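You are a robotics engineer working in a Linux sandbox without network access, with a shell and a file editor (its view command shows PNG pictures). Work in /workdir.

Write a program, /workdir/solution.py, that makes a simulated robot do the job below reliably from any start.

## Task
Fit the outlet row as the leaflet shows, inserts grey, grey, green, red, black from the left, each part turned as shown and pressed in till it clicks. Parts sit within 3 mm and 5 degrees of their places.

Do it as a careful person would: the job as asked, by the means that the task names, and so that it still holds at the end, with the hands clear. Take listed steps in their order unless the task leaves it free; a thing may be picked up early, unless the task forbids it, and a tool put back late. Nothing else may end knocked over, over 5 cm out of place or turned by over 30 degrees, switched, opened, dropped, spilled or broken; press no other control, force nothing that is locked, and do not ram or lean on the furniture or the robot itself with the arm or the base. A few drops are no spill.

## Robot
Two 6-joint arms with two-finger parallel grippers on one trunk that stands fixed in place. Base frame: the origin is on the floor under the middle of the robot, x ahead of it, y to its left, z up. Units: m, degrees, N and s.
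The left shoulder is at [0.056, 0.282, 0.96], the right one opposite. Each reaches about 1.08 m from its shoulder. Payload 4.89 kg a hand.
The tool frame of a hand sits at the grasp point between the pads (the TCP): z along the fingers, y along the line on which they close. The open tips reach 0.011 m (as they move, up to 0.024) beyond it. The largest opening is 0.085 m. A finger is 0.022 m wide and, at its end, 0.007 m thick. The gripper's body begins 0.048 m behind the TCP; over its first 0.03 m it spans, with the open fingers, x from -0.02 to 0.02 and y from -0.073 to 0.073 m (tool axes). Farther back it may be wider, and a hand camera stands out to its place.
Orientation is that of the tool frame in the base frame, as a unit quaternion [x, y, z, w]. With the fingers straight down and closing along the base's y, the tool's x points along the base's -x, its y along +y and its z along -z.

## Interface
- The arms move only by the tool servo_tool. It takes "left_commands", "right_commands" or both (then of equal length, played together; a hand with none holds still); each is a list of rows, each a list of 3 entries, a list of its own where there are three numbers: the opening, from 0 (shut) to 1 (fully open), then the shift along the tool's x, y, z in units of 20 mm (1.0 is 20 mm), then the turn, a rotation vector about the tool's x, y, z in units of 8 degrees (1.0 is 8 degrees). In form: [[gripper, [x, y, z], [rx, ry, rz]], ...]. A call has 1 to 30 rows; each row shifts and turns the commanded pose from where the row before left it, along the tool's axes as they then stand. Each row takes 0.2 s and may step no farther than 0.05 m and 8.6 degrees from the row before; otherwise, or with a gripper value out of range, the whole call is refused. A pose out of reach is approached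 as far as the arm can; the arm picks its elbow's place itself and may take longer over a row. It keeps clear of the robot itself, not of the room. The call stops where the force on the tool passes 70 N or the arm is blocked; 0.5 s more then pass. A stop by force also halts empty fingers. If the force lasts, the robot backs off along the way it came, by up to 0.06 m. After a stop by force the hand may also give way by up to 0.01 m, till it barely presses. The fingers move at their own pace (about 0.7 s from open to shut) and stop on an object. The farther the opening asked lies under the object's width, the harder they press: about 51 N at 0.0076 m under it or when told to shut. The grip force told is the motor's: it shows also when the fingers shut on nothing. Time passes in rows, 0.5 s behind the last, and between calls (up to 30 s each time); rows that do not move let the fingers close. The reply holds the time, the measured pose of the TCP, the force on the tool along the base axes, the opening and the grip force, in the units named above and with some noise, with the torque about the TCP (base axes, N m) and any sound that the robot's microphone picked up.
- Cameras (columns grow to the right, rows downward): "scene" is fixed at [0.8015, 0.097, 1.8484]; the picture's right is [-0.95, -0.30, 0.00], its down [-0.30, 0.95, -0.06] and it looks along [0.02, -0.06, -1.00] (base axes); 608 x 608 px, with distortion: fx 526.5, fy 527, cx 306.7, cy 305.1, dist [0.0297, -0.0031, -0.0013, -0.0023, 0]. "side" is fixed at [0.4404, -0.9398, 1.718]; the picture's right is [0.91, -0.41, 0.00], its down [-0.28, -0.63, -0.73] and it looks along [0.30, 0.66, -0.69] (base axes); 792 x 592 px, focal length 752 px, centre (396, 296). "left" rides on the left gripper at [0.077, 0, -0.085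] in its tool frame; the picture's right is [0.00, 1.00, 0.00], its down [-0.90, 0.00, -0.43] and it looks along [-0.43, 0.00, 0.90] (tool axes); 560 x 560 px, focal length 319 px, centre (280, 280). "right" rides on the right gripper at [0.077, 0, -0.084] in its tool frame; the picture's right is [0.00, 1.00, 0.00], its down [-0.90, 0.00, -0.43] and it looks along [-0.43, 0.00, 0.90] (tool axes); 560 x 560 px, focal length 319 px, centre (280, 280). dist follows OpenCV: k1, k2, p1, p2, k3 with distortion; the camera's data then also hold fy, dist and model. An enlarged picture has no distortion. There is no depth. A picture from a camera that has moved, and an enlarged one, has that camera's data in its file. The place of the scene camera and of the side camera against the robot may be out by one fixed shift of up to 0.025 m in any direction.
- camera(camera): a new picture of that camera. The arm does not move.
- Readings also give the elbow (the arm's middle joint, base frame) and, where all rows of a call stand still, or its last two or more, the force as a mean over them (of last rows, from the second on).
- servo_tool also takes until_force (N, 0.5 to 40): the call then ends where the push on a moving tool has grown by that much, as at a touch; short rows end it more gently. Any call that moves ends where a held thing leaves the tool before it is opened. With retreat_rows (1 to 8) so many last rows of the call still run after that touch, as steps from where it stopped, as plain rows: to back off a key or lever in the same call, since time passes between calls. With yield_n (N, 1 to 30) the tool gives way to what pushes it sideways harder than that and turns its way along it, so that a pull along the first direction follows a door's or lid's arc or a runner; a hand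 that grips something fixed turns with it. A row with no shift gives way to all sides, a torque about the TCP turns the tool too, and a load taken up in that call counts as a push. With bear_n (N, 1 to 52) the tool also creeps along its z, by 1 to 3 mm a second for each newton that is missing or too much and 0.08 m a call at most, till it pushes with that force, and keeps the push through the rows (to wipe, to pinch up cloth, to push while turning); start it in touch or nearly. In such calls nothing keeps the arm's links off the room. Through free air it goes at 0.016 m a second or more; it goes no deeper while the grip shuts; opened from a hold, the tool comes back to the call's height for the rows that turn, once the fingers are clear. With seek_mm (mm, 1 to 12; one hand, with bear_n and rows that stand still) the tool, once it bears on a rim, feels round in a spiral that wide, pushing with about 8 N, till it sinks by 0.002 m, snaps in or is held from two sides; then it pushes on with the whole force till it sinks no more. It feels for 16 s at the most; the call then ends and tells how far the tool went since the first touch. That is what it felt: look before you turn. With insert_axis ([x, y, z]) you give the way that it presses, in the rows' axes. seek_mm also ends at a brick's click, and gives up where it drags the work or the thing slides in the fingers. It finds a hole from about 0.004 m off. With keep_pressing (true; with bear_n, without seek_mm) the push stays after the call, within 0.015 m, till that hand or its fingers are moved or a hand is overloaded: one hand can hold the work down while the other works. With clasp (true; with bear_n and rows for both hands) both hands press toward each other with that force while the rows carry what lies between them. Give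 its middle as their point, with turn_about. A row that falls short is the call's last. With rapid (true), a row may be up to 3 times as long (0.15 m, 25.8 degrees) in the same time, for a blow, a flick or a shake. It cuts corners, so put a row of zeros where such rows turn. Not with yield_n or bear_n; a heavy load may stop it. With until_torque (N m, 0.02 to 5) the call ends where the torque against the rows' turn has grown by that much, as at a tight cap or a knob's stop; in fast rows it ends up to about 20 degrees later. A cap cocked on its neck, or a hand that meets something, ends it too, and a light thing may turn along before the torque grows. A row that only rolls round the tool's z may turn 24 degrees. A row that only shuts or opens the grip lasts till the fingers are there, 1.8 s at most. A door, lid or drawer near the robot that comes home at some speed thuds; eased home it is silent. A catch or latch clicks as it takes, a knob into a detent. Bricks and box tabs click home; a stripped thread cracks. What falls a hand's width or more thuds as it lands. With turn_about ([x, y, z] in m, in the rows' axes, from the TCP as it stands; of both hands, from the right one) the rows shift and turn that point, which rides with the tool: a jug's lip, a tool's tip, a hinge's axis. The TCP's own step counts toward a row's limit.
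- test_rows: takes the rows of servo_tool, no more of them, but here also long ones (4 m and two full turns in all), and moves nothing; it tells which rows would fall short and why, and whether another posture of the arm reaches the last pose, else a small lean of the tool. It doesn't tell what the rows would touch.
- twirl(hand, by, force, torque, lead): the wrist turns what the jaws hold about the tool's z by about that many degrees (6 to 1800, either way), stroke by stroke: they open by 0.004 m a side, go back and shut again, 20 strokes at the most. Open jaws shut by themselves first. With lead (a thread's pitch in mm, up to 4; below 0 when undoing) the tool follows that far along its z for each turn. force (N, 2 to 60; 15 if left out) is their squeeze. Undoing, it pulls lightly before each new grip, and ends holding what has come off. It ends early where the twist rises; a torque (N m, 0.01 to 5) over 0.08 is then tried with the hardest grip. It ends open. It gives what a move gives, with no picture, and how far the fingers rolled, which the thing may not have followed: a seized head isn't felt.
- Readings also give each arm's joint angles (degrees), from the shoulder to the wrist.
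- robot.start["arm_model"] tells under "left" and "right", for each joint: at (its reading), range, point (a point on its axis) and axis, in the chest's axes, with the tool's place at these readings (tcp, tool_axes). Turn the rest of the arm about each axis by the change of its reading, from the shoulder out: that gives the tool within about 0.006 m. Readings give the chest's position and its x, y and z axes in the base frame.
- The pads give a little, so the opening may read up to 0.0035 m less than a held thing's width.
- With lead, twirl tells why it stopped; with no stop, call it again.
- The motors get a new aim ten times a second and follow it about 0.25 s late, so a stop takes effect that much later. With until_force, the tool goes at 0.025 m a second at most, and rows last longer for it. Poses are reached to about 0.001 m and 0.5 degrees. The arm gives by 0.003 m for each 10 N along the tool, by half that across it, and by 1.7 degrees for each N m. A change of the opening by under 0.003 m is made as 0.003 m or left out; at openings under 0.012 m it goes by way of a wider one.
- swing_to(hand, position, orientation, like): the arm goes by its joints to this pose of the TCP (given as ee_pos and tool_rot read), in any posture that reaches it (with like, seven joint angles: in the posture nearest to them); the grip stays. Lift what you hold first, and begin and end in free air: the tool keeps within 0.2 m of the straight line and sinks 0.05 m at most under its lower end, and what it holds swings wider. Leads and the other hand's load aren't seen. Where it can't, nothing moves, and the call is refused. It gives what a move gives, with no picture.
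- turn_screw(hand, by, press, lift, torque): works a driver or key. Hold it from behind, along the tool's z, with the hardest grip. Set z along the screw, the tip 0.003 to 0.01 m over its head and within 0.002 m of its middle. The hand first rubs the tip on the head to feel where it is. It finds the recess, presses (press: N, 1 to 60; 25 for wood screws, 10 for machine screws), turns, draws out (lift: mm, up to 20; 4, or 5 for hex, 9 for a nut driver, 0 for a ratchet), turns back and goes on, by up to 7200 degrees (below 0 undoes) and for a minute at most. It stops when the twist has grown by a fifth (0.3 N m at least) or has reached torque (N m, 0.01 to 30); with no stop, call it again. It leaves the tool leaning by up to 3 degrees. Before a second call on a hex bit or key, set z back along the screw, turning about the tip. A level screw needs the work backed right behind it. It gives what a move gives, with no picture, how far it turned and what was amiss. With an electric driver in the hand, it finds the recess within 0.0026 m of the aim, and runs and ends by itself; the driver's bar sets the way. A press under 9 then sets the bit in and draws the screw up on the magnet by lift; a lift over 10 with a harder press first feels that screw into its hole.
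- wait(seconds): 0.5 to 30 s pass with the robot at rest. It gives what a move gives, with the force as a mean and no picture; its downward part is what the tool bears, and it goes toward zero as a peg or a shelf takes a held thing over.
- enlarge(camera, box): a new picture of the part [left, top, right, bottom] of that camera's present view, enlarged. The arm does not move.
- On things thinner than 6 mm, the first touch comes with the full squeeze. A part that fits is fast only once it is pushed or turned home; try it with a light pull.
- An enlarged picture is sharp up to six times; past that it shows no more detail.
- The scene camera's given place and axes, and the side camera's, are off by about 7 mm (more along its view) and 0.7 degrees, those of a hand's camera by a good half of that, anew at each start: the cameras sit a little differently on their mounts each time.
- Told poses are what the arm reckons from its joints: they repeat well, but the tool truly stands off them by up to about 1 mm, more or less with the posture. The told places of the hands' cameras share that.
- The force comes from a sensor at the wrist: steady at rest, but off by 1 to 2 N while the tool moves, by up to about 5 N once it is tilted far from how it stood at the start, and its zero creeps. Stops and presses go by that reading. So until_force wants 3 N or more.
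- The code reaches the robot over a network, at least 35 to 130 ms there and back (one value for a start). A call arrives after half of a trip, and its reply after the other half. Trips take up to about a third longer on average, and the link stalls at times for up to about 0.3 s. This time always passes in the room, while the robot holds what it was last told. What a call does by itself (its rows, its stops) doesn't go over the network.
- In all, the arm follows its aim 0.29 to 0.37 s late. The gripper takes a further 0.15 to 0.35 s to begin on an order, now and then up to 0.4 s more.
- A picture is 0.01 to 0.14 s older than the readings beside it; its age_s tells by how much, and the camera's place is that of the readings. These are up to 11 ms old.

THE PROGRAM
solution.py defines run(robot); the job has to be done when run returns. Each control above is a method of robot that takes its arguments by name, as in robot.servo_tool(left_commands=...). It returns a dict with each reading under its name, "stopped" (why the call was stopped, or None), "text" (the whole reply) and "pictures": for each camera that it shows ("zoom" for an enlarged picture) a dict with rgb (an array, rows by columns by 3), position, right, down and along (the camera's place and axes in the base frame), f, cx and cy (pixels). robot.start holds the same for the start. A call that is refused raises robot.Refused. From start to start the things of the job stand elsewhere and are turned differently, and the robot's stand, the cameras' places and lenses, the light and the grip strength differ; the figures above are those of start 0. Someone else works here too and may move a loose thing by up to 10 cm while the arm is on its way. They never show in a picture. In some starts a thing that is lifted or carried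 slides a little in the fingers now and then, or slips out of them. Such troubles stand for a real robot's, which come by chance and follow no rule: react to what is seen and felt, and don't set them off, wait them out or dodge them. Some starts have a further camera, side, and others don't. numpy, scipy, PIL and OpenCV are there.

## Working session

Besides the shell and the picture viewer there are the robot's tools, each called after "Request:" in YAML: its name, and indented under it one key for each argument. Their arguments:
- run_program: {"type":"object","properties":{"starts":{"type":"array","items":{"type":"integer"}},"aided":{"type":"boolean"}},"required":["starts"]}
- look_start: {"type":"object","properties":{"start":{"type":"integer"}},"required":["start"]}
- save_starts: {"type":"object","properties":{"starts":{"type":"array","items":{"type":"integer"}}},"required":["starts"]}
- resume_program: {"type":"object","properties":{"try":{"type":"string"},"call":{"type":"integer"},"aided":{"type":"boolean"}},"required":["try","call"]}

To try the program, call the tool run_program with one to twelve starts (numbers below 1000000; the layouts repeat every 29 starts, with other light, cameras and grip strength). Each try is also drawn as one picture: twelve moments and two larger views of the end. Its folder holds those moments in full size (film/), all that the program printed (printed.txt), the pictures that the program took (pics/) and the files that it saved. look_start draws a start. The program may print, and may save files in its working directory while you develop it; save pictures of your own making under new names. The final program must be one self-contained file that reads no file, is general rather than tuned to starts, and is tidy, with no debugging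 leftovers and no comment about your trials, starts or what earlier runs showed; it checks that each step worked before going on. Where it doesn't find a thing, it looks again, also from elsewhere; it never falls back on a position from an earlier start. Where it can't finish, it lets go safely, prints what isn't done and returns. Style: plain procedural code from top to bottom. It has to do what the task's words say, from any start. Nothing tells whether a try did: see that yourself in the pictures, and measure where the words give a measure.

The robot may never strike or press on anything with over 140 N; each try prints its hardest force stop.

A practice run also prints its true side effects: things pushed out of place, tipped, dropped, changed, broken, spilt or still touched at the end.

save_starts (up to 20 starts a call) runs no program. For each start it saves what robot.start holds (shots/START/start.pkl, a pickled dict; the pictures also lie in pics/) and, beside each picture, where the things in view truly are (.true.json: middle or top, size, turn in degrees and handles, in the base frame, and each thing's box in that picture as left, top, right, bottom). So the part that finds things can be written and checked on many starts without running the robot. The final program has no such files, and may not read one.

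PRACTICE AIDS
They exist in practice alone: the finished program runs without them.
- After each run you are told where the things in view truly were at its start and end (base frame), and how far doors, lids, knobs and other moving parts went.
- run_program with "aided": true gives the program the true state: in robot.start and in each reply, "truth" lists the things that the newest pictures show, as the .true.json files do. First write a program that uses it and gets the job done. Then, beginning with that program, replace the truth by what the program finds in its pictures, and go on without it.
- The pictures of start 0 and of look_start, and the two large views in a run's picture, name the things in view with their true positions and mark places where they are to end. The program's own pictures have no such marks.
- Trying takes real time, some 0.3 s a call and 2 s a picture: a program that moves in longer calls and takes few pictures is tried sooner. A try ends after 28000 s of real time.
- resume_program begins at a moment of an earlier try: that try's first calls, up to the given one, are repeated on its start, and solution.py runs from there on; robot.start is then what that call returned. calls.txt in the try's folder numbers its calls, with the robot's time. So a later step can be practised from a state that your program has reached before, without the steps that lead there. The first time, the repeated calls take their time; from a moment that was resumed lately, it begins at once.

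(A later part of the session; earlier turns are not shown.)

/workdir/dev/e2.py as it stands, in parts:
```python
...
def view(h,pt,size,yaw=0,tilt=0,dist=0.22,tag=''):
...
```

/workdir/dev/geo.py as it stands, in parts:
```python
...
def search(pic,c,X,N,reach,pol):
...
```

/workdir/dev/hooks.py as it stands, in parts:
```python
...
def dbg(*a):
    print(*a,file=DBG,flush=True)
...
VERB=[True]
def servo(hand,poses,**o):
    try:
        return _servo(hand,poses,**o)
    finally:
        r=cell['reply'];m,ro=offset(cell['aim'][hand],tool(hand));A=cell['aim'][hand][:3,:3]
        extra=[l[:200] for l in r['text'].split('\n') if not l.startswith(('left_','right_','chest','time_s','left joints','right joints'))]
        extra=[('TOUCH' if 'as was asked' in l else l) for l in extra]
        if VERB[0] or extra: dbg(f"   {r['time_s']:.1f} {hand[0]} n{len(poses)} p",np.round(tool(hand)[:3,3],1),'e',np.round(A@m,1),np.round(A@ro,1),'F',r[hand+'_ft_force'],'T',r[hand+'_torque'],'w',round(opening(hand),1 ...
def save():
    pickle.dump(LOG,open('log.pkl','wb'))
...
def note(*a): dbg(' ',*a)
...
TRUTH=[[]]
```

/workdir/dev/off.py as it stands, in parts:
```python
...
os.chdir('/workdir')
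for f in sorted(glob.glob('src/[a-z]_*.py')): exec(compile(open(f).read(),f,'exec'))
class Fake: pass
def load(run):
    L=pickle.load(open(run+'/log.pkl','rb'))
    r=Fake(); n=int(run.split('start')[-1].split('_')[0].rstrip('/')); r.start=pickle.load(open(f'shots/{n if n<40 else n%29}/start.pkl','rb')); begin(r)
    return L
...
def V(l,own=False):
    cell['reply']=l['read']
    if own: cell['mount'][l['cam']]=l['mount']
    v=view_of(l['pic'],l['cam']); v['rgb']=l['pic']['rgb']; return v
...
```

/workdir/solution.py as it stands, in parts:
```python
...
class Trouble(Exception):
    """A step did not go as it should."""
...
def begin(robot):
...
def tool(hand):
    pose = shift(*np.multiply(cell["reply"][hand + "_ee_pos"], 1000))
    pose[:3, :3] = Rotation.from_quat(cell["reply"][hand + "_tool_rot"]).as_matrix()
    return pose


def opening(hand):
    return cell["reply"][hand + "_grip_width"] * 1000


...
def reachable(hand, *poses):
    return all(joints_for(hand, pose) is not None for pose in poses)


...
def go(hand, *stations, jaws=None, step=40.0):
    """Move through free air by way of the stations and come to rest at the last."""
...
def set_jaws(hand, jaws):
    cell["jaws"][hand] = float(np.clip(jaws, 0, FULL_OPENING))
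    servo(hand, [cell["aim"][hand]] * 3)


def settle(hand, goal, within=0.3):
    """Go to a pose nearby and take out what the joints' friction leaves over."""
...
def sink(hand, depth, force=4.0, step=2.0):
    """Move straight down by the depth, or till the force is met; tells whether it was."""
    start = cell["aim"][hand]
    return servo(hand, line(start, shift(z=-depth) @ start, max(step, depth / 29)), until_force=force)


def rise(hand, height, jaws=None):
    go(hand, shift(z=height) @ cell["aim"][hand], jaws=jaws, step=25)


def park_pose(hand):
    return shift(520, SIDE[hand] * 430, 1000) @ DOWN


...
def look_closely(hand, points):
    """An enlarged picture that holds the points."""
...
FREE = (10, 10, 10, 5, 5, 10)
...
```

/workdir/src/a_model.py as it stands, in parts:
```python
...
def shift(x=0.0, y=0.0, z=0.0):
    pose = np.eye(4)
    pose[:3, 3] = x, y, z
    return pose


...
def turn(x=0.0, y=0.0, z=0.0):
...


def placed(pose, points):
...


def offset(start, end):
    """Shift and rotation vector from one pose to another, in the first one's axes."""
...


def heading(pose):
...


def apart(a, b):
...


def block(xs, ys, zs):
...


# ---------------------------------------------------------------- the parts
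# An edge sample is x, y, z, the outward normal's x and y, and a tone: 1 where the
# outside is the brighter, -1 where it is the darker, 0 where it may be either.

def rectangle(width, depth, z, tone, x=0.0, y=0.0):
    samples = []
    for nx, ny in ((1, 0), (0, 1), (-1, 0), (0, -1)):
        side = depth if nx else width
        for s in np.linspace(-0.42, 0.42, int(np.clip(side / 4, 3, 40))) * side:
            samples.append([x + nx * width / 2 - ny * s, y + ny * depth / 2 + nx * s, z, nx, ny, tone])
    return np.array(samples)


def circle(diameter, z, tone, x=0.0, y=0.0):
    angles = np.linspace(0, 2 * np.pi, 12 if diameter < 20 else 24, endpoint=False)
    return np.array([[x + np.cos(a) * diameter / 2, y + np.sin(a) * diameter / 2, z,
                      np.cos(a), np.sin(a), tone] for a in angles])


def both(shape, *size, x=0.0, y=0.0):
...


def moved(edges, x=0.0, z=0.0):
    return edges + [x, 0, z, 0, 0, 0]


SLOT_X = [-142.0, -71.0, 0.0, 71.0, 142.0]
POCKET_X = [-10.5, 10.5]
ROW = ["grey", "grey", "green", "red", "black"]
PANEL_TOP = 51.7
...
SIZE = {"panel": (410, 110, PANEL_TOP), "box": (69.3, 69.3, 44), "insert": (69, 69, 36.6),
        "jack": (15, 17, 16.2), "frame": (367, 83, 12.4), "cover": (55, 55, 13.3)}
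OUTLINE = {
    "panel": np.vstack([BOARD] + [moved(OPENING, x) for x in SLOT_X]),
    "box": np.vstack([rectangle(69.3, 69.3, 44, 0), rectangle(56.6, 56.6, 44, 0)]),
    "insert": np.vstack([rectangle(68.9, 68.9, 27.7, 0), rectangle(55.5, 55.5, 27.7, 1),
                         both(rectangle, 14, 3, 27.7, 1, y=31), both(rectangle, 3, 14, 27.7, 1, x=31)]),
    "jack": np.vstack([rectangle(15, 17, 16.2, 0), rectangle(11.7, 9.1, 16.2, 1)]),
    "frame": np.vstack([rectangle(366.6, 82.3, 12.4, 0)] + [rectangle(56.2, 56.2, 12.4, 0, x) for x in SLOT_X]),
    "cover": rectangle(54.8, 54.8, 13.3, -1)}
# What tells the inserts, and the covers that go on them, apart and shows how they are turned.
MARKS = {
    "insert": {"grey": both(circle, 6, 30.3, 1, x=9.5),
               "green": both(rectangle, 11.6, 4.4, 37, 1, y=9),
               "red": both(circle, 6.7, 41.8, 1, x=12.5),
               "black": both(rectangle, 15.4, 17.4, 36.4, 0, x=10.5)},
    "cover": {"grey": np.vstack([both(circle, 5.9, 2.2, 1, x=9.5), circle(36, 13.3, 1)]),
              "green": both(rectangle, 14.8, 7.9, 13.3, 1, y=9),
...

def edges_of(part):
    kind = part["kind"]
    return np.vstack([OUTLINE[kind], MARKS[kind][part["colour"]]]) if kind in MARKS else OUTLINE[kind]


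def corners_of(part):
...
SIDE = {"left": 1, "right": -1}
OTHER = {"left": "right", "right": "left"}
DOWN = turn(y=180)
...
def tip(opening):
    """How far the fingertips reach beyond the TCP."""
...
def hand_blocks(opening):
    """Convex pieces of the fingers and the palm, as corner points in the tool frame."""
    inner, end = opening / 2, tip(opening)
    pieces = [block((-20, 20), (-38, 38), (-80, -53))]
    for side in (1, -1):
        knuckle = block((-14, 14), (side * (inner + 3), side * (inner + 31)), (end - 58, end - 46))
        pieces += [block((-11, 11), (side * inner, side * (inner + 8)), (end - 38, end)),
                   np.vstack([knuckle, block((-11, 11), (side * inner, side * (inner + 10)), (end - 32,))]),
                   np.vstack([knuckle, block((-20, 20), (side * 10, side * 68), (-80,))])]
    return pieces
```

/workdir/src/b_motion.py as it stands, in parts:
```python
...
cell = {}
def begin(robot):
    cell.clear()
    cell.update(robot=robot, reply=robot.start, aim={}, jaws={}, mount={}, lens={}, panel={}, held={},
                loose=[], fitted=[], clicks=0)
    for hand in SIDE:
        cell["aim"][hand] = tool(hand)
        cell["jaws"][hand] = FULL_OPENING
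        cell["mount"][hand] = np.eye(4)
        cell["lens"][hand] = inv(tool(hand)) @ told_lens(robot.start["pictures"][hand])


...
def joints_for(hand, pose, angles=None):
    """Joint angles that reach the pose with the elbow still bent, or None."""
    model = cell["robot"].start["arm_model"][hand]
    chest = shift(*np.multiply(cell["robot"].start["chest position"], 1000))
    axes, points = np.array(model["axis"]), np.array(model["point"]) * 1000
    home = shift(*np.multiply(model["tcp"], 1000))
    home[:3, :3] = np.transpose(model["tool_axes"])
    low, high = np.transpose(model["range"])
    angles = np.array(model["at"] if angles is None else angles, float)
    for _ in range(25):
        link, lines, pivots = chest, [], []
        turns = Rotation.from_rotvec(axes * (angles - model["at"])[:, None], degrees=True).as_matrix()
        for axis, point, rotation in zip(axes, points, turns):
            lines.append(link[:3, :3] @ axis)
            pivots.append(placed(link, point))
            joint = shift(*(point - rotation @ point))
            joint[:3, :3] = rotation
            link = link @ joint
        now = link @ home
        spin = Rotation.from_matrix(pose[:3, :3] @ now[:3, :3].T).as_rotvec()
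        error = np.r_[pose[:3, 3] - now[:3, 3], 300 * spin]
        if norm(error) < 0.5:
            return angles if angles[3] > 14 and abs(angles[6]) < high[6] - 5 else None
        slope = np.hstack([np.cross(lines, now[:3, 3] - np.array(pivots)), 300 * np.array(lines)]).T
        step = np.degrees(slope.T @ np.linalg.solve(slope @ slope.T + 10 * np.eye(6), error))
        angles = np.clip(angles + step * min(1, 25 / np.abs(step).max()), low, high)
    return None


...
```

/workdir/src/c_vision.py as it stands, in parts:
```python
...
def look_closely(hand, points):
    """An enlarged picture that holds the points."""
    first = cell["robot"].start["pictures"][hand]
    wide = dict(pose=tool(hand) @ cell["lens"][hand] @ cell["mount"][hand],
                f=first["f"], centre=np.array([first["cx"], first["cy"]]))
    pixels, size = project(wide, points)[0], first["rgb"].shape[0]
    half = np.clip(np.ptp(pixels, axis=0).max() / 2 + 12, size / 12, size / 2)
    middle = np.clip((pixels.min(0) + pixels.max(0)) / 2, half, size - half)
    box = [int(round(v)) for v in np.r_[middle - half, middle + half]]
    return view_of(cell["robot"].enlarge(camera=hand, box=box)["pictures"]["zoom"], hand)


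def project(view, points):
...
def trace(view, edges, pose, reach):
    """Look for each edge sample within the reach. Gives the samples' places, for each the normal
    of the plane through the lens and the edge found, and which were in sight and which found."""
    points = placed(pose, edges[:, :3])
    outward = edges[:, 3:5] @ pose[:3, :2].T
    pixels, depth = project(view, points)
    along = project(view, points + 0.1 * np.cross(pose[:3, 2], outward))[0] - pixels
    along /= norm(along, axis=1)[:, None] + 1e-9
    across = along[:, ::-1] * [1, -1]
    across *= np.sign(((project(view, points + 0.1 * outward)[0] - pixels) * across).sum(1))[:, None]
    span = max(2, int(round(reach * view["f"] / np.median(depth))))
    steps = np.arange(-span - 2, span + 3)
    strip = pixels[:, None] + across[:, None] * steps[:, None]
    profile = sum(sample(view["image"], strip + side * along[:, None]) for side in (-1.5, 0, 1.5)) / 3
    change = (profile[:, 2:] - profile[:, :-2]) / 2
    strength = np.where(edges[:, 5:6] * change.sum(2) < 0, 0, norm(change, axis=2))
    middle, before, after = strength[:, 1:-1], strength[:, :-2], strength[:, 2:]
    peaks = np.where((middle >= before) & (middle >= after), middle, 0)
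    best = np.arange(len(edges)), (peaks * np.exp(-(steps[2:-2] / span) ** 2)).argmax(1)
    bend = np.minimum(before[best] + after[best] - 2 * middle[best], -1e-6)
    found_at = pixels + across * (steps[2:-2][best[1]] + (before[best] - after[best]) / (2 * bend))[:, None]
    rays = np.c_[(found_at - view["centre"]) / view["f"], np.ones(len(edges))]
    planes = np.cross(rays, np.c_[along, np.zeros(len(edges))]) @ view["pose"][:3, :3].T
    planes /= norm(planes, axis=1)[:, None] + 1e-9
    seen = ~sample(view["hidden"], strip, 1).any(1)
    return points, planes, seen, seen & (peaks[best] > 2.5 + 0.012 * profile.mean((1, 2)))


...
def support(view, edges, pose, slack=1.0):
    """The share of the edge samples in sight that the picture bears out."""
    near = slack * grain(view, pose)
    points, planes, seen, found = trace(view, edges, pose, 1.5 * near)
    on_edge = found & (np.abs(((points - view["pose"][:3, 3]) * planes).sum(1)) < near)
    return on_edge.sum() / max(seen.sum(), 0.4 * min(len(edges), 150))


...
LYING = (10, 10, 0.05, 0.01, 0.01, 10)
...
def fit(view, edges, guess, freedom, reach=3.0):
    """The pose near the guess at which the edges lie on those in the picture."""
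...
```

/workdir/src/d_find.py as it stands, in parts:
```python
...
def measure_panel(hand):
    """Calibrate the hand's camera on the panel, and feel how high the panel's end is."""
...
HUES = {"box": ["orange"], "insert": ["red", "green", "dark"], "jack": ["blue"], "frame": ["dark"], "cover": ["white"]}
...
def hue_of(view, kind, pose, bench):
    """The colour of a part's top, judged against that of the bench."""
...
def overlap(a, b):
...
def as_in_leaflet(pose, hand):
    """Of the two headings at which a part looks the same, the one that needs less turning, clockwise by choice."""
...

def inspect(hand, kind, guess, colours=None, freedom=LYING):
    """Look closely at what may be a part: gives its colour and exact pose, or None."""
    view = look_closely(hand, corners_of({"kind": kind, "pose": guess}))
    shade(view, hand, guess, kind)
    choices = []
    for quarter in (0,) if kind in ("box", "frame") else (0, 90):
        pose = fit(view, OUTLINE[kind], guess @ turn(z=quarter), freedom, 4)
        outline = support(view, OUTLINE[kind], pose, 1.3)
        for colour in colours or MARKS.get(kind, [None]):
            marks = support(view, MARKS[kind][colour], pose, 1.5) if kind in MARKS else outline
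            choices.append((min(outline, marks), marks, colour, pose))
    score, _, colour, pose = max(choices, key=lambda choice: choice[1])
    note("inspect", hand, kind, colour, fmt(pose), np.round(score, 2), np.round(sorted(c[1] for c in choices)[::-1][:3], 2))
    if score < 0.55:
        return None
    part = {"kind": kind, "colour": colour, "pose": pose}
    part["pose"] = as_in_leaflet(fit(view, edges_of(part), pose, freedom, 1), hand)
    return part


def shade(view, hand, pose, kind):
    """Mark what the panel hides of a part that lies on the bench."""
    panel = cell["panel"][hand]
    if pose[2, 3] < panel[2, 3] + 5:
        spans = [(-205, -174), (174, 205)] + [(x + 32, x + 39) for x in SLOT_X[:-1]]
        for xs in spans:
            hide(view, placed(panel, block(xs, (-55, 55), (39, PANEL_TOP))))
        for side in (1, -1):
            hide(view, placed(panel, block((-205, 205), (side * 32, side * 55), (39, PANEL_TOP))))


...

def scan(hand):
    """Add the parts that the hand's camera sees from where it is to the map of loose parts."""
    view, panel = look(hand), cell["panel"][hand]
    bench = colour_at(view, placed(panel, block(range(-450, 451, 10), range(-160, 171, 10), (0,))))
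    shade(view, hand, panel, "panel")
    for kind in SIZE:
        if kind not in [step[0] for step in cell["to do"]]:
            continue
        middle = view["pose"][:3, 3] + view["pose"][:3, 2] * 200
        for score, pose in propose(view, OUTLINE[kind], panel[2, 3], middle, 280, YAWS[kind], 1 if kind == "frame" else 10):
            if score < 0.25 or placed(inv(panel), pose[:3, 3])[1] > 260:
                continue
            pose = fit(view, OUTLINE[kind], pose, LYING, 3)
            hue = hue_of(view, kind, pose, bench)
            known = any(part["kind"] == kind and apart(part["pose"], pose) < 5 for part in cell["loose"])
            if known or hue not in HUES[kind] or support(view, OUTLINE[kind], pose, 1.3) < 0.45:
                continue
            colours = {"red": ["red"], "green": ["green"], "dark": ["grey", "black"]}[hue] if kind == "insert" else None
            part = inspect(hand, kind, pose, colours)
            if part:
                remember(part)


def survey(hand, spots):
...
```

View /tmp/m.png

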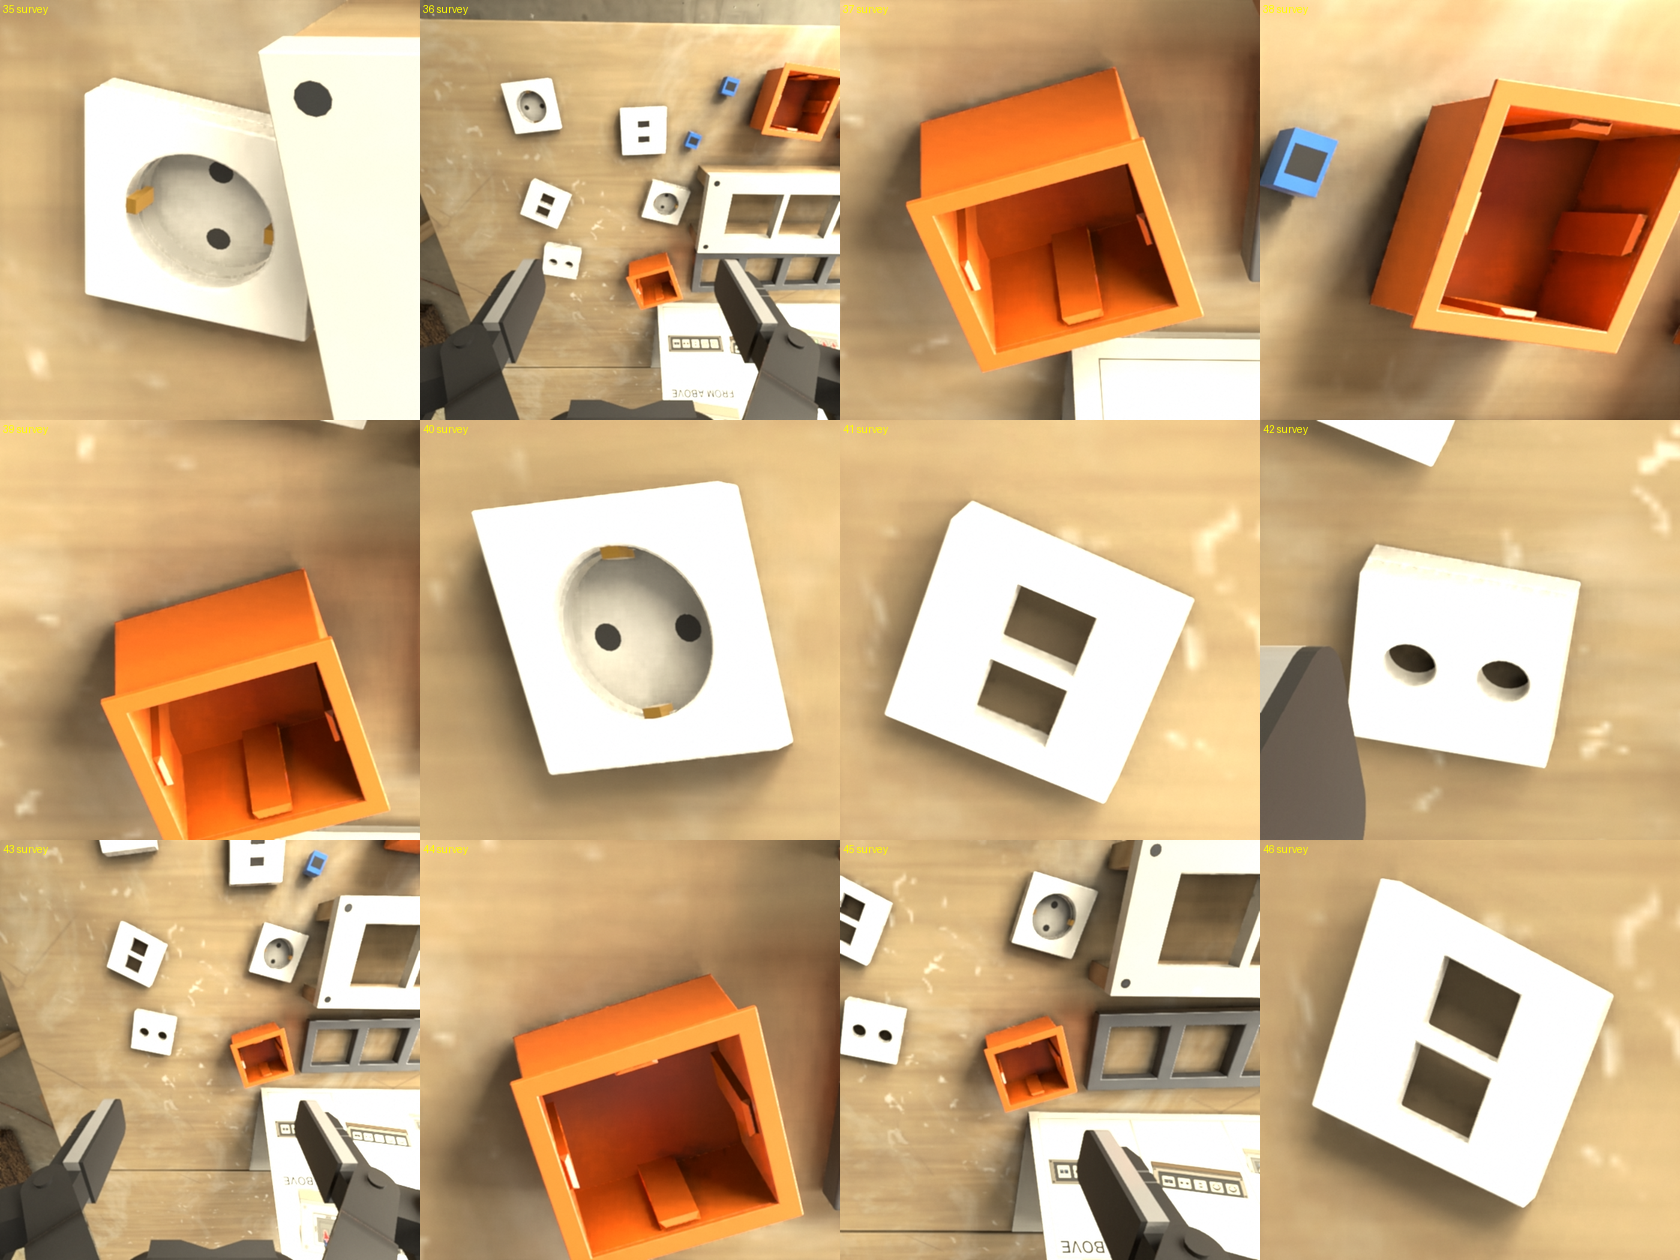

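```bash
cd /workdir && python - <<'E'
s=open('src/a_model.py').read()
s=s.replace('''# An edge sample is x, y, z, the outward normal's x and y, and a tone: 1 where the
# outside is the brighter, -1 where it is the darker, 0 where it may be either.
''','''# An edge sample is x, y, z, the outward normal's x and y, a tone and a wall. The tone is 1 where
# the outside is the brighter, -1 where it is the darker and 0 where it may be either. A wall is
# the height of the face below the edge (below 0 in a hole): where it shows, its foot is the outline.
''')
s=s.replace("nx, ny, tone])","nx, ny, tone, 0])").replace("np.sin(a), tone] for","np.sin(a), tone, 0] for")
s=s.replace('''def moved(edges, x=0.0, z=0.0):
    return edges + [x, 0, z, 0, 0, 0]
''','''def moved(edges, x=0.0, z=0.0):
    return edges + [x, 0, z, 0, 0, 0, 0]


def walled(edges, wall):
    return edges + [0, 0, 0, 0, 0, 0, wall]
''')
s=s.replace('"cover": rectangle(54.8, 54.8, 13.3, -1)}','"cover": walled(rectangle(54.8, 54.8, 13.3, -1), 13.3)}')
open('src/a_model.py','w').write(s)
s=open('src/c_vision.py').read()
s=s.replace('''    outward = edges[:, 3:5] @ pose[:3, :2].T
''','''    outward = edges[:, 3:5] @ pose[:3, :2].T
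    facing = ((view["pose"][:3, 3] - points) * outward).sum(1) * edges[:, 6] > 0
    points = points - np.outer(facing * np.abs(edges[:, 6]), pose[:3, 2])
''')
s=s.replace('''    """The share of the edge samples in sight that the picture bears out."""''','''    """The share of the edge samples in sight that the picture bears out, in the worse of the two directions."""''')
s=s.replace('''    return on_edge.sum() / max(seen.sum(), 0.4 * min(len(edges), 150))
''','''    lengthwise = np.abs(edges[:, 3]) < np.abs(edges[:, 4])
    return min(on_edge[group].sum() / max(seen[group].sum(), 0.4 * min(group.sum(), 60))
               for group in (lengthwise, ~lengthwise))
''')
s=s.replace('''    first = cell["robot"].start["pictures"][hand]''','''    first = cell["start"]["pictures"][hand]''')
open('src/c_vision.py','w').write(s)
s=open('src/b_motion.py').read()
s=s.replace('cell["robot"].start[','cell["start"][').replace("robot=robot, reply=robot.start,","robot=robot, start=robot.start, reply=robot.start,")
open('src/b_motion.py','w').write(s)
E
cat > /tmp/t3.py <<'E'
exec(open('/workdir/dev/off.py').read().replace("for f in sorted","def note(*a): pass\nfor f in sorted"))
from scipy.optimize import minimize
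# measure the covers' holes
res={}
for run in sorted(glob.glob('runs/008*')):
    L=load(run);C=pickle.load(open(run+'/cell.pkl','rb'))
    parts=[p for p in C['loose'] if p['kind']=='cover']
    if run.endswith('t1'): parts+=[dict(kind='cover',colour='black',pose=shift(824,-416,739.8)@turn(z=153.7)),dict(kind='cover',colour='red',pose=shift(925,-406,739.8)@turn(z=77.6))]
    for l in L:
        if l['tag']!='survey' or l['cam']!='right' or l['pic']['f']<700: continue
        v=V(l,True)
        for p in parts:
            u=project(v,placed(p['pose'],[[0,0,7]]))[0][0]
            if np.abs(u-280).max()>90 or v['f']>1800: continue
            q=fit(v,OUTLINE['cover'],p['pose'],LYING,10)
            out=[]
            for w in np.arange(0,7.1,.5):
                e=MARKS['cover'][p['colour']].copy(); e[e[:,2]>13,6]=-w
                pts,pl,seen,found=trace(v,e,q,.7); g=np.abs(((pts-v['pose'][:3,3])*pl).sum(1))
                out.append(np.mean(found&(g<.3)))
            print(run[-7:],p['colour'],np.round(np.r_[offset(p['pose'],q)][[0,1,5]],2),round(support(v,OUTLINE['cover'],q),2),np.round(out,2))
E
python /tmp/t3.py
```

```text
_start1 green [0.25 0.04 0.12] 1.0 [0.67 0.75 0.79 1.   0.96 0.75 0.67 0.62 0.58 0.58 0.58 0.54 0.5  0.5
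 0.5 ]
_start1 grey [ 0.01 -0.04  0.01] 1.0 [0.79 0.81 0.81 0.83 0.81 0.81 0.79 0.79 0.77 0.81 1.   1.   1.   0.92
 0.85]
_start1 black [-0.98  2.22  0.02] 1.0 [0.62 0.78 0.84 0.84 0.88 0.75 0.5  0.5  0.5  0.69 1.   1.   0.97 0.97
 0.94]
start10 green [0.44 0.01 0.04] 1.0 [0.62 0.58 0.5  0.75 0.75 0.46 0.42 0.42 0.42 0.42 0.33 0.33 0.33 0.33
 0.33]
_start3 grey [ 0.02  0.03 -0.01] 1.0 [0.98 0.96 0.81 0.77 0.79 0.83 0.81 0.79 0.79 0.83 0.98 0.98 0.98 0.96
 0.83]
```

```bash
cd /workdir && python - <<'E'
s=open('src/a_model.py').read()
old=s[s.index('    "cover": {"grey": np.vstack([both(circle, 5.9'):s.index('def edges_of')]
new='''    "cover": {"grey": np.vstack([both(circle, 5.9, 2.2, 1, x=9.5), walled(circle(36, 13.3, 1), -5.5)]),
              "green": walled(both(rectangle, 14.8, 7.9, 13.3, 1, y=9), -1.7),
              "red": walled(both(circle, 14, 13.3, 1, x=12.5), -5.5),
              "black": walled(both(rectangle, 17, 19, 13.3, 1, x=10.5), -5.5)}}


'''
s=s.replace(old,new)
s=s.replace('''    pieces = [block((-20, 20), (-38, 38), (-80, -53))]
''','''    pieces = [block((-20, 20), (-38, 38), (-80, -53))]
''')
s+='''

def hand_points(opening):
    """Points all over the hand, its camera included, in the tool frame."""
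    pieces = hand_blocks(opening) + [block((62, 92), (-20, 20), (-105, -78)), block((-65, 40), (-38, 38), (-110, -80))]
    return np.vstack([np.linspace(a, b, 9) for piece in pieces for a, b in itertools.combinations(piece, 2)])
'''
open('src/a_model.py','w').write(s)
s=open('src/d_find.py').read()
old=s[s.index('def inspect('):s.index('def shade(')]
new='''def inspect(hand, kind, guess, colours=None, freedom=LYING):
    """Look closely at what may be a part: gives its colour and exact pose, or None."""
    view = look_closely(hand, corners_of({"kind": kind, "pose": guess}))
    shade(view, hand, guess)
    choices = []
    for quarter in (0,) if kind in ("box", "frame") else (0, 90):
        rough = fit(view, OUTLINE[kind], guess @ turn(z=quarter), freedom, 4)
        for colour in colours or MARKS.get(kind, [None]):
            part = {"kind": kind, "colour": colour}
            pose = fit(view, edges_of(part), rough, freedom, 1)
            scores = [support(view, OUTLINE[kind], pose, 1.3)]
            scores += [support(view, MARKS[kind][colour], pose, 1.3)] if kind in MARKS else []
            choices.append((scores, {**part, "pose": as_in_leaflet(pose, hand)}))
    scores, part = max(choices, key=lambda choice: sum(choice[0]))
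    note("inspect", hand, kind, part["colour"], fmt(part["pose"]), np.round(scores, 2), np.round(sorted(sum(c[0]) for c in choices)[::-1][1:2], 2))
    return part if min(scores) > 0.5 else None


'''
s=s.replace(old,new)
s=s.replace("def shade(view, hand, pose, kind):","def shade(view, hand, pose):").replace('shade(view, hand, panel, "panel")','shade(view, hand, panel)')
old=s[s.index('            pose = fit(view, OUTLINE[kind], pose, LYING, 3)'):s.index('            colours = {"red"')]
new='''            pose = fit(view, OUTLINE[kind], pose, LYING, 10 if kind == "cover" else 3)
            hue, score = hue_of(view, kind, pose, bench), support(view, OUTLINE[kind], pose, 1.3)
            if hue not in HUES[kind] or score < (0.7 if kind == "frame" else 0.4):
                continue
            if any(still_there(view, part) > score - 0.1 for part in cell["loose"] if overlap(part, {"kind": kind, "pose": pose})):
                continue
'''
s=s.replace(old,new)
s=s.replace('''def scan(hand):''','''def still_there(view, part):
    edges = OUTLINE[part["kind"]]
    return support(view, edges, fit(view, edges, part["pose"], LYING, 2.5), 1.3)


def scan(hand):''')
open('src/d_find.py','w').write(s)
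E
cat > src/e_handle.py <<'E'


# ---------------------------------------------------------------- choosing a grip

GRIP_HEIGHT = {"box": 37.0, "insert": 21.7, "jack": 9.7, "frame": 6.4, "cover": 6.8}
SQUEEZE = 3.0
ROOM = 8.0


def grips_for(kind):
    """Ways to hold a part, each with the tool's pose in the part's frame."""
    spots = (35.5, -35.5) if kind == "frame" else (0,)
    for lean, quarter, x in itertools.product((0, 10, -10, 15, -15, 20, -20, 25, -25, 30, -30), (0, 90, 180, 270), spots):
        if kind == "frame" and quarter % 180 == 0:
            continue
        width = 14.8 if kind == "frame" else SIZE[kind][0 if quarter % 180 else 1]
        pose = shift(x, 0, GRIP_HEIGHT[kind]) @ turn(z=quarter) @ turn(y=-lean) @ DOWN @ shift(z=-tip(width))
        yield {"pose": pose, "width": width, "lean": lean}


def clearance(hand, pose, jaws, part):
    """The least gap between the hand, coming straight down to the pose, and anything but the part."""
    points = placed(pose, hand_points(jaws))
    panel = cell["panel"][hand]
    blocks = [(other["pose"], SIZE[other["kind"]]) for other in cell["loose"] + cell["fitted"] if other is not part]
    blocks += [(panel @ shift(x), (width, 110, PANEL_TOP)) for x, width in WEBS]
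    blocks += [(panel @ shift(y=y), (410, 23, PANEL_TOP)) for y in (-43.5, 43.5)]
    gaps = []
    for origin, (width, depth, height) in blocks:
        beyond = np.abs(placed(inv(origin), points)) - (width / 2, depth / 2, 0)
        beyond[:, 2] = points[:, 2] - origin[2, 3] - height
        gaps.append((norm(np.maximum(beyond, 0), axis=1) + np.minimum(beyond.max(1), 0)).min())
    return min(gaps)


WEBS = [(-189.5, 31), (189.5, 31)] + [(x + 35.5, 7) for x in SLOT_X[:-1]]


def carry_height(hand):
    return cell["panel"][hand][2, 3] + PANEL_TOP + 38


def lifted(hand, pose, grip):
    """The tool pose that holds the part above the given pose of it, high enough to clear everything."""
    return shift(z=max(carry_height(hand) - pose[2, 3], 30)) @ pose @ grip["pose"]


def plan(part, goal, hands=SIDE):
    """The best hand and grip for taking the part to the goal, which is given in the panel's frame."""
    options = []
    for hand, grip, quarter in itertools.product(hands, list(grips_for(part["kind"])), (0, 90, 180, 270)):
        if quarter and part["kind"] != "box":
            continue
        start, end = part["pose"] @ turn(z=quarter), cell["panel"][hand] @ goal
        yaws = [abs(heading(pose @ grip["pose"] @ DOWN)) for pose in (start, end)]
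        if max(yaws) < 140:
            cost = abs(grip["lean"]) + 0.06 * sum(yaws) - 0.01 * SIDE[hand] * (start[1, 3] + end[1, 3])
            options.append((cost, hand, grip, start, end))
    for _, hand, grip, start, end in sorted(options, key=lambda option: option[0]):
        if (clearance(hand, start @ grip["pose"], grip["width"] + ROOM, part) > 2
                and reachable(hand, lifted(hand, start, grip), lifted(hand, end, grip), start @ grip["pose"], end @ grip["pose"])):
            return hand, grip, start
    return None


# ---------------------------------------------------------------- picking and placing

def call_up(hand):
    """Clear the bench of the other hand."""
    other = OTHER[hand]
    if apart(cell["aim"][other], park_pose(other)) > 20:
        travel(other, park_pose(other))


def travel(hand, goal, jaws=None):
    """Go to the goal by way of a height at which the fingers clear everything."""
    floor = carry_height(hand) + 25
    stations = [shift(z=max(0, floor - pose[2, 3])) @ pose for pose in (cell["aim"][hand], goal)]
    go(hand, *stations, goal, jaws=jaws)


def pick(hand, part, grip, pose):
    jaws = grip["width"] + ROOM
    call_up(hand)
    above = shift(z=SIZE[part["kind"]][2] - GRIP_HEIGHT[part["kind"]] + 40) @ pose @ grip["pose"]
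    travel(hand, above, jaws=max(jaws, 50))
    seen = inspect(hand, part["kind"], pose, [part["colour"]])
    if not seen:
        raise Trouble("gone")
    pose = min((seen["pose"] @ turn(z=q) for q in (0, 90, 180, 270)), key=lambda p: norm(offset(p, pose)[1]))
    goal = pose @ grip["pose"]
    go(hand, shift(z=25) @ goal, jaws=jaws)
    settle(hand, shift(z=14) @ goal, 0.5)
    if sink(hand, 14 + tool(hand)[2, 3] - (goal[2, 3] + 14), 6):
        raise Trouble("blocked")
    set_jaws(hand, grip["width"] - SQUEEZE - 1.5)
    note("gripped", round(opening(hand), 1), cell["reply"][hand + "_gripper_force"])
    held = inv(tool(hand)) @ pose
    held[1, 3] = grip_centre(grip)[1]
    cell["loose"] = [other for other in cell["loose"] if other is not part]
    go(hand, lifted(hand, pose, grip), step=25)
    return held


def grip_centre(grip):
    return inv(grip["pose"])[:3, 3]


def see_held(hand, part, held):
    guess = tool(hand) @ held
    view = look_closely(hand, corners_of({**part, "pose": guess}))
    pose = fit(view, edges_of(part), guess, FREE, 2.5)
    note("held", np.round(np.r_[offset(guess, pose)], 2), round(support(view, edges_of(part), guess), 2), round(support(view, edges_of(part), pose), 2))
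    return inv(tool(hand)) @ pose
E
cat >> dev/hooks.py <<'E'
import base64,zlib
CALLS=[0]
class Counting:
    def __init__(s,r): s._r=r; s.start=r.start; s.Refused=r.Refused
    def __getattr__(s,n):
        f=getattr(s._r,n)
        def g(*a,**k):
            x=f(*a,**k); CALLS[0]+=1
            if x.get('truth'):
                t=x['truth']; TRUTH[0]=t['things'] if isinstance(t,dict) else t
            return x
        return g
def snap(name=''):
    d={k:v for k,v in cell.items() if k not in('robot','reply','start')}
    st=dict(cell['start']); st['pictures']={h:{**st['pictures'][h],'rgb':np.zeros((560,1,1),np.uint8)} for h in SIDE}; st.pop('truth',None)
    d['start']=st; d['reply']={k:v for k,v in cell['reply'].items() if k not in('pictures','truth')}
    pickle.dump(d,open(f'snap{CALLS[0]}.pkl','wb')); dbg('SNAP',CALLS[0],name)
def restore(robot):
    cell.clear(); cell.update(pickle.loads(zlib.decompress(base64.b64decode(STATE[1])))); cell['robot']=robot; CALLS[0]=STATE[0]
def show_truth(name,near=None):
    for t in TRUTH[0]:
        if name in t['name'] and (near is None or np.hypot(t['centre'][0]*1000-near[0,3],t['centre'][1]*1000-near[1,3])<40): dbg('  TRUE',t['name'],t['centre'],t['yaw'],t['tilt'],t['foot_top_z'])
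E
cat > build.sh <<'E'
#!/bin/bash
# build.sh dev/eN.py [snapfile]
cd /workdir
cat src/*.py dev/hooks.py > solution.py
if [ -n "$2" ]; then python - "$2" >> solution.py <<'P'
import sys,base64,zlib,re
print("STATE=(%s,%r)"%(re.search(r'snap(\d+)',sys.argv[1]).group(1),base64.b64encode(zlib.compress(open(sys.argv[1],'rb').read())).decode()))
P
else echo "STATE=None" >> solution.py; fi
cat $1 >> solution.py
python -m pyflakes solution.py 2>/dev/null | grep -v -E "redefinition|imported but" ; python -c "import ast;ast.parse(open('solution.py').read())"
E
chmod +x build.sh
cat > dev/e6.py <<'E'
def fmt(p): return f"({p[0,3]:.1f} {p[1,3]:.1f} {p[2,3]:.1f}) yaw {heading(p):.1f}"+(f" tilt {np.round(np.degrees(p[:2,2]),1)}" if p[2,2]<.99999 else '')
def run(robot):
    robot=Counting(robot)
    try:
        begin(robot); VERB[0]=False
        cell['to do']=[(k,) for k in ('box','insert','jack','frame','cover')]
        for h in SIDE: go(h,park_pose(h))
        for h in SIDE:
            TAG[0]='cal'; measure_panel(h); dbg(h,'panel',fmt(cell['panel'][h]))
            TAG[0]='survey'; survey(h,[(760,60,1000),(760,300,980),(880,330,980)])
            go(h,park_pose(h))
        for p in cell['loose']: dbg('MAP',p['kind'],p['colour'],fmt(p['pose']))
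        snap(); VERB[0]=True; TAG[0]='box'
        goal=shift(SLOT_X[1],0,9.7)
        part=min((p for p in cell['loose'] if p['kind']=='box'),key=lambda p:apart(p['pose'],cell['panel']['left']@goal))
        hand,grip,pose=plan(part,goal); dbg('plan',hand,grip['lean'],fmt(pose@grip['pose']@DOWN))
        held=pick(hand,part,grip,pose)
        end=cell['panel'][hand]@goal
        go(hand,lifted(hand,end,grip))
        held=see_held(hand,part,held)
        snap()
        aim=end@inv(held)
        settle(hand,shift(z=47)@aim)
        look_closely(hand,corners_of({**part,'pose':shift(z=25)@end}))
        sink(hand,47,4)
        dbg('left over',tool(hand)[2,3]-aim[2,3])
        look_closely(hand,corners_of({**part,'pose':end}))
        set_jaws(hand,grip['width']+6); rise(hand,25)
        look_closely(hand,corners_of({**part,'pose':end})); show_truth('box',end)
        top=shift(z=44+tip(58))@end@turn(z=90)@DOWN
        go(hand,shift(z=20)@top,jaws=58)
        snap()
        sink(hand,22,4,1); dbg('height',tool(hand)[2,3]-top[2,3])
        for f in (8,15,25,35,45):
            servo(hand,[cell['aim'][hand]]*4,bear_n=f); dbg('height',f,tool(hand)[2,3]-top[2,3])
        rise(hand,10); sink(hand,14,4,1); dbg('height',tool(hand)[2,3]-top[2,3])
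        rise(hand,30); look_closely(hand,corners_of({**part,'pose':end})); show_truth('box',end)
    finally:
        save()
E
./build.sh dev/e6.py
```

```text
(no output)
```

Request:
run_program:
  starts: [1]
  aided: true

```text
start 1: the program ran to its end; ended at 118 s after 92 calls; force stops 0; side effects: ow box2 is still touched; picture: runs/009_start1/film.png
truly, at the start (base frame, m): flush box middle [0.925, 0.272, 0.762], turned -86.0 degrees; flush box middle [0.678, 0.101, 0.762], turned -95.0 degrees; flush box middle [0.701, 0.003, 0.762], turned -97.0 degrees; flush box middle [0.688, -0.114, 0.762], turned -96.0 degrees; flush box middle [0.948, -0.258, 0.762], turned -70.0 degrees; power insert middle [0.723, 0.255, 0.758], turned -27.0 degrees; power insert middle [0.863, 0.371, 0.758], turned -98.0 degrees; charger insert middle [0.825, 0.28, 0.758], turned -94.0 degrees; aerial insert middle [0.966, 0.4, 0.761], turned 27.0 degrees; data insert middle [0.707, 0.422, 0.758], turned -87.0 degrees; network jack middle [0.671, -0.185, 0.748], turned -104.0 degrees; network jack middle [0.732, -0.22, 0.748], turned -108.0 degrees; five-way frame middle [0.939, -0.009, 0.746], turned -88.0 degrees; power cover middle [0.696, -0.416, 0.747], turned -83.0 degrees; power cover middle [0.82, -0.248, 0.747], turned -14.0 degrees; charger cover middle [0.722, -0.282, 0.747], turned -87.0 degrees
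truly, at the end (base frame, m): flush box middle [0.925, 0.272, 0.762], turned -86.0 degrees; flush box middle [0.678, 0.101, 0.762], turned -95.0 degrees; flush box middle [0.82, 0.07, 0.803], turned -90.0 degrees; flush box middle [0.688, -0.114, 0.762], turned -96.0 degrees; flush box middle [0.948, -0.258, 0.762], turned -70.0 degrees; power insert middle [0.723, 0.255, 0.758], turned -27.0 degrees; power insert middle [0.863, 0.371, 0.758], turned -98.0 degrees; charger insert middle [0.825, 0.28, 0.758], turned -94.0 degrees; aerial insert middle [0.966, 0.4, 0.761], turned 27.0 degrees; data insert middle [0.707, 0.422, 0.758], turned -87.0 degrees; network jack middle [0.671, -0.185, 0.748], turned -104.0 degrees; network jack middle [0.732, -0.22, 0.748], turned -108.0 degrees; five-way frame middle [0.939, -0.009, 0.746], turned -88.0 degrees; power cover middle [0.696, -0.416, 0.747], turned -83.0 degrees; power cover middle [0.82, -0.248, 0.747], turned -14.0 degrees; charger cover middle [0.722, -0.282, 0.747], turned -87.0 degrees
```

```bash
cd /workdir && grep -c inspect runs/009_start1/dbg.txt; grep -c MAP runs/009_start1/dbg.txt; sed -n '/SNAP/,$p' runs/009_start1/dbg.txt | cut -c1-420; cat > dev/last.py <<'E'
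import sys,pickle,numpy as np
from PIL import Image,ImageDraw
# last.py run cols W first [last]
L=pickle.load(open(sys.argv[1]+'/log.pkl','rb'))
cols=int(sys.argv[2]);W=int(sys.argv[3]);a=int(sys.argv[4]);b=int(sys.argv[5]) if len(sys.argv)>5 else None
idx=list(range(len(L)))[a:b]
im=Image.new('RGB',(W*cols,W*((len(idx)+cols-1)//cols)))
for k,i in enumerate(idx):
    a=Image.fromarray(L[i]['pic']['rgb']).resize((W,W),Image.LANCZOS); ImageDraw.Draw(a).text((3,3),f"{i} {L[i]['tag']} {L[i]['read']['time_s']}",fill=(255,255,0))
    im.paste(a,((k%cols)*W,(k//cols)*W))
im.save('/tmp/m.png')
E
python dev/last.py runs/009_start1 3 500 -6
```

```text
19
18
SNAP 60 
plan left 0 (701.1 4.1 794.4) yaw -6.9
   82.9 l n16 p [699.6   3.  841.4] e [-1.5 -1.1  0. ] [ 0.1 -0.2 -0.1] F [-0.8, 0.5, -0.3] T [-0.07, -0.09, 0.02] w 77.1 0.0  
  inspect left box None (701.2 4.2 740.2) yaw -96.9 [0.84] []
   84.0 l n2 p [700.    3.1 819.4] e [-1.2 -1.1  0.1] [ 0.1 -0.2 -0.1] F [0.0, 0.6, -0.5] T [-0.08, -0.01, 0.02] w 77.1 0.1  
   85.1 l n2 p [699.4   3.5 808.1] e [-1.8 -0.7 -0.2] [ 0.1 -0.2 -0.1] F [-0.6, 0.8, -0.1] T [-0.11, -0.08, 0.01] w 77.1 0.0  
   86.2 l n2 p [701.2   3.8 808.5] e [-1.5 -1.   0. ] [-0.2 -0.1 -0.2] F [-0.3, 1.0, -0.4] T [-0.15, -0.04, 0.01] w 77.1 0.0  
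   88.5 l n8 p [701.1   4.  794.1] e [-1.6 -0.8 -0.2] [-0.2 -0.1 -0.2] F [-0.9, 0.8, 0.5] T [-0.09, -0.11, 0.01] w 77.1 0.0 {'until_force': 6} 
   90.1 l n3 p [701.    4.  794.3] e [-1.7 -0.8  0. ] [-0.2 -0.1 -0.2] F [-0.7, 0.6, 0.5] T [-0.08, -0.11, 0.02] w 69.1 20.1  
  gripped 69.1 20.1
   91.8 l n5 p [699.5   3.5 883.3] e [-1.7 -0.7 -0.7] [-0.  -0.1 -0.1] F [-0.6, 0.7, -1.0] T [-0.09, -0.08, 0.02] w 69.1 19.6  
   93.5 l n5 p [819.1  71.1 883.6] e [-1.3 -0.5 -0.4] [ 0.   0.  -0.2] F [-0.8, -0.1, -0.7] T [0.02, -0.12, 0.01] w 69.1 19.5  
  held [-0.33 -1.19  0.78 -1.44 -0.22 -0.15] 0.64 0.73
SNAP 70 
   94.8 l n3 p [818.6  70.4 850. ] e [-1.5 -1.  -0.2] [-0.2  0.1 -0.2] F [-0.3, 1.2, -0.1] T [-0.18, -0.05, 0.02] w 69.1 19.4  
   95.9 l n2 p [820.   70.6 849.8] e [-1.3 -1.6 -0.6] [ 0.1 -0.2 -0.4] F [-0.1, 0.8, -0.4] T [-0.13, -0.01, 0.01] w 69.1 19.6  
   97.0 l n2 p [820.3  71.5 850.5] e [-1.1 -1.3 -0.2] [-0.1 -0.1  0. ] F [-0.4, 0.1, -0.7] T [-0.02, -0.07, 0.01] w 69.1 19.7  
   98.1 l n2 p [820.3  71.5 850.3] e [-1.  -1.2 -0.2] [-0.3  0.  -0.3] F [-0.2, 0.2, -0.7] T [-0.03, -0.03, 0.0] w 69.1 19.6  
   99.2 l n2 p [820.3  71.5 850.2] e [-0.8 -1.1 -0.2] [ 0.  -0.3 -0.4] F [-0.2, -0.1, -0.5] T [0.01, -0.04, 0.0] w 69.1 19.9  
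   101.0 l n24 p [819.1  71.  841.7] e [-2.  -1.6 -0. ] [ 0.  -0.3 -0.4] F [-0.8, 0.0, 0.5] T [-0.04, 0.02, 0.01] w 69.1 19.8 {'until_force': 4} ['TOUCH']
left over 38.48301543950333
   102.8 l n3 p [819.6  71.3 842.6] e [-1.5 -1.3  0.9] [ 0.  -0.3 -0.4] F [0.0, 0.7, -0.1] T [-0.09, 0.0, 0.01] w 75.2 0.0  
   103.9 l n2 p [819.9  71.4 867.6] e [-1.2 -1.2  0.9] [ 0.  -0.3 -0.4] F [-0.1, 0.6, -1.0] T [-0.08, -0.02, 0.0] w 75.2 0.1  
  TRUE flush box [0.818, 0.071, 0.803] -90.0 9 [0.776, 0.831]
   105.6 l n2 p [819.9  71.1 840.3] e [-0. -0. -0.] [ 0. -0. -0.] F [-0.7, 3.8, 11.9] T [-0.08, -0.06, 0.04] w 69.1 50.3  
SNAP 82 
   107.0 l n22 p [819.9  71.1 840.2] e [-0. -0. -0.] [ 0. -0. -0.] F [1.4, 2.9, 1.7] T [-0.13, -0.15, 0.04] w 69.1 50.5 {'until_force': 4} ['TOUCH']
height 26.50714285714264
   108.5 l n4 p [820.   71.1 840.1] e [ 0.1 -0.  -0.1] [ 0. -0. -0.] F [0.4, 3.5, 8.6] T [-0.06, -0.02, 0.05] w 69.1 50.2 {'bear_n': 8} 
height 8 26.407142857142617
   110.0 l n4 p [820.  71. 840.] e [ 0.1 -0.1 -0.2] [-0.  -0.1  0. ] F [-1.8, 4.2, 15.8] T [-0.06, 0.02, 0.08] w 69.1 50.2 {'bear_n': 15} 
height 15 26.307142857142708
   111.5 l n4 p [820.1  71.  839.8] e [ 0.2 -0.1 -0.4] [-0.  -0.3  0. ] F [-4.8, 5.5, 24.3] T [-0.07, -0.03, 0.07] w 69.1 50.4 {'bear_n': 25} 
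height 25 26.107142857142662
   113.0 l n4 p [824.   70.6 814.9] e [ 0. -0. -0.] [-0.  0.  0.] F [11.6, 0.2, 4.4] T [-0.02, -0.23, 0.07] w 69.1 50.1 {'bear_n': 35} 
height 35 1.207142857142685
   114.4 l n4 p [824.5  71.2 808.9] e [0. 0. 0.] [ 0.  0. -0.] F [8.8, 3.8, 36.2] T [0.03, 0.49, 0.04] w 69.1 50.7 {'bear_n': 45} 
height 45 -4.792857142857315
   115.5 l n2 p [824.5  71.2 809. ] e [0. 0. 0.] [ 0.  0. -0.] F [13.0, 1.6, 18.3] T [-0.02, 0.21, -0.03] w 69.1 50.8  
   116.7 l n14 p [824.6  71.  809.6] e [ 0.1 -0.2 -0. ] [ 0.   0.2 -0. ] F [1.7, 0.7, 2.3] T [-0.06, 0.12, 0.0] w 69.1 49.6 {'until_force': 4} ['TOUCH']
height -4.0928571428572695
   118.0 l n3 p [824.2  70.7 838.5] e [-0.3 -0.5 -1.1] [0.1 0.3 0. ] F [-2.7, 1.8, -1.3] T [-0.07, 0.13, -0.05] w 69.1 50.0  
  TRUE flush box [0.82, 0.07, 0.803] -90.0 2 [0.78, 0.826]
```

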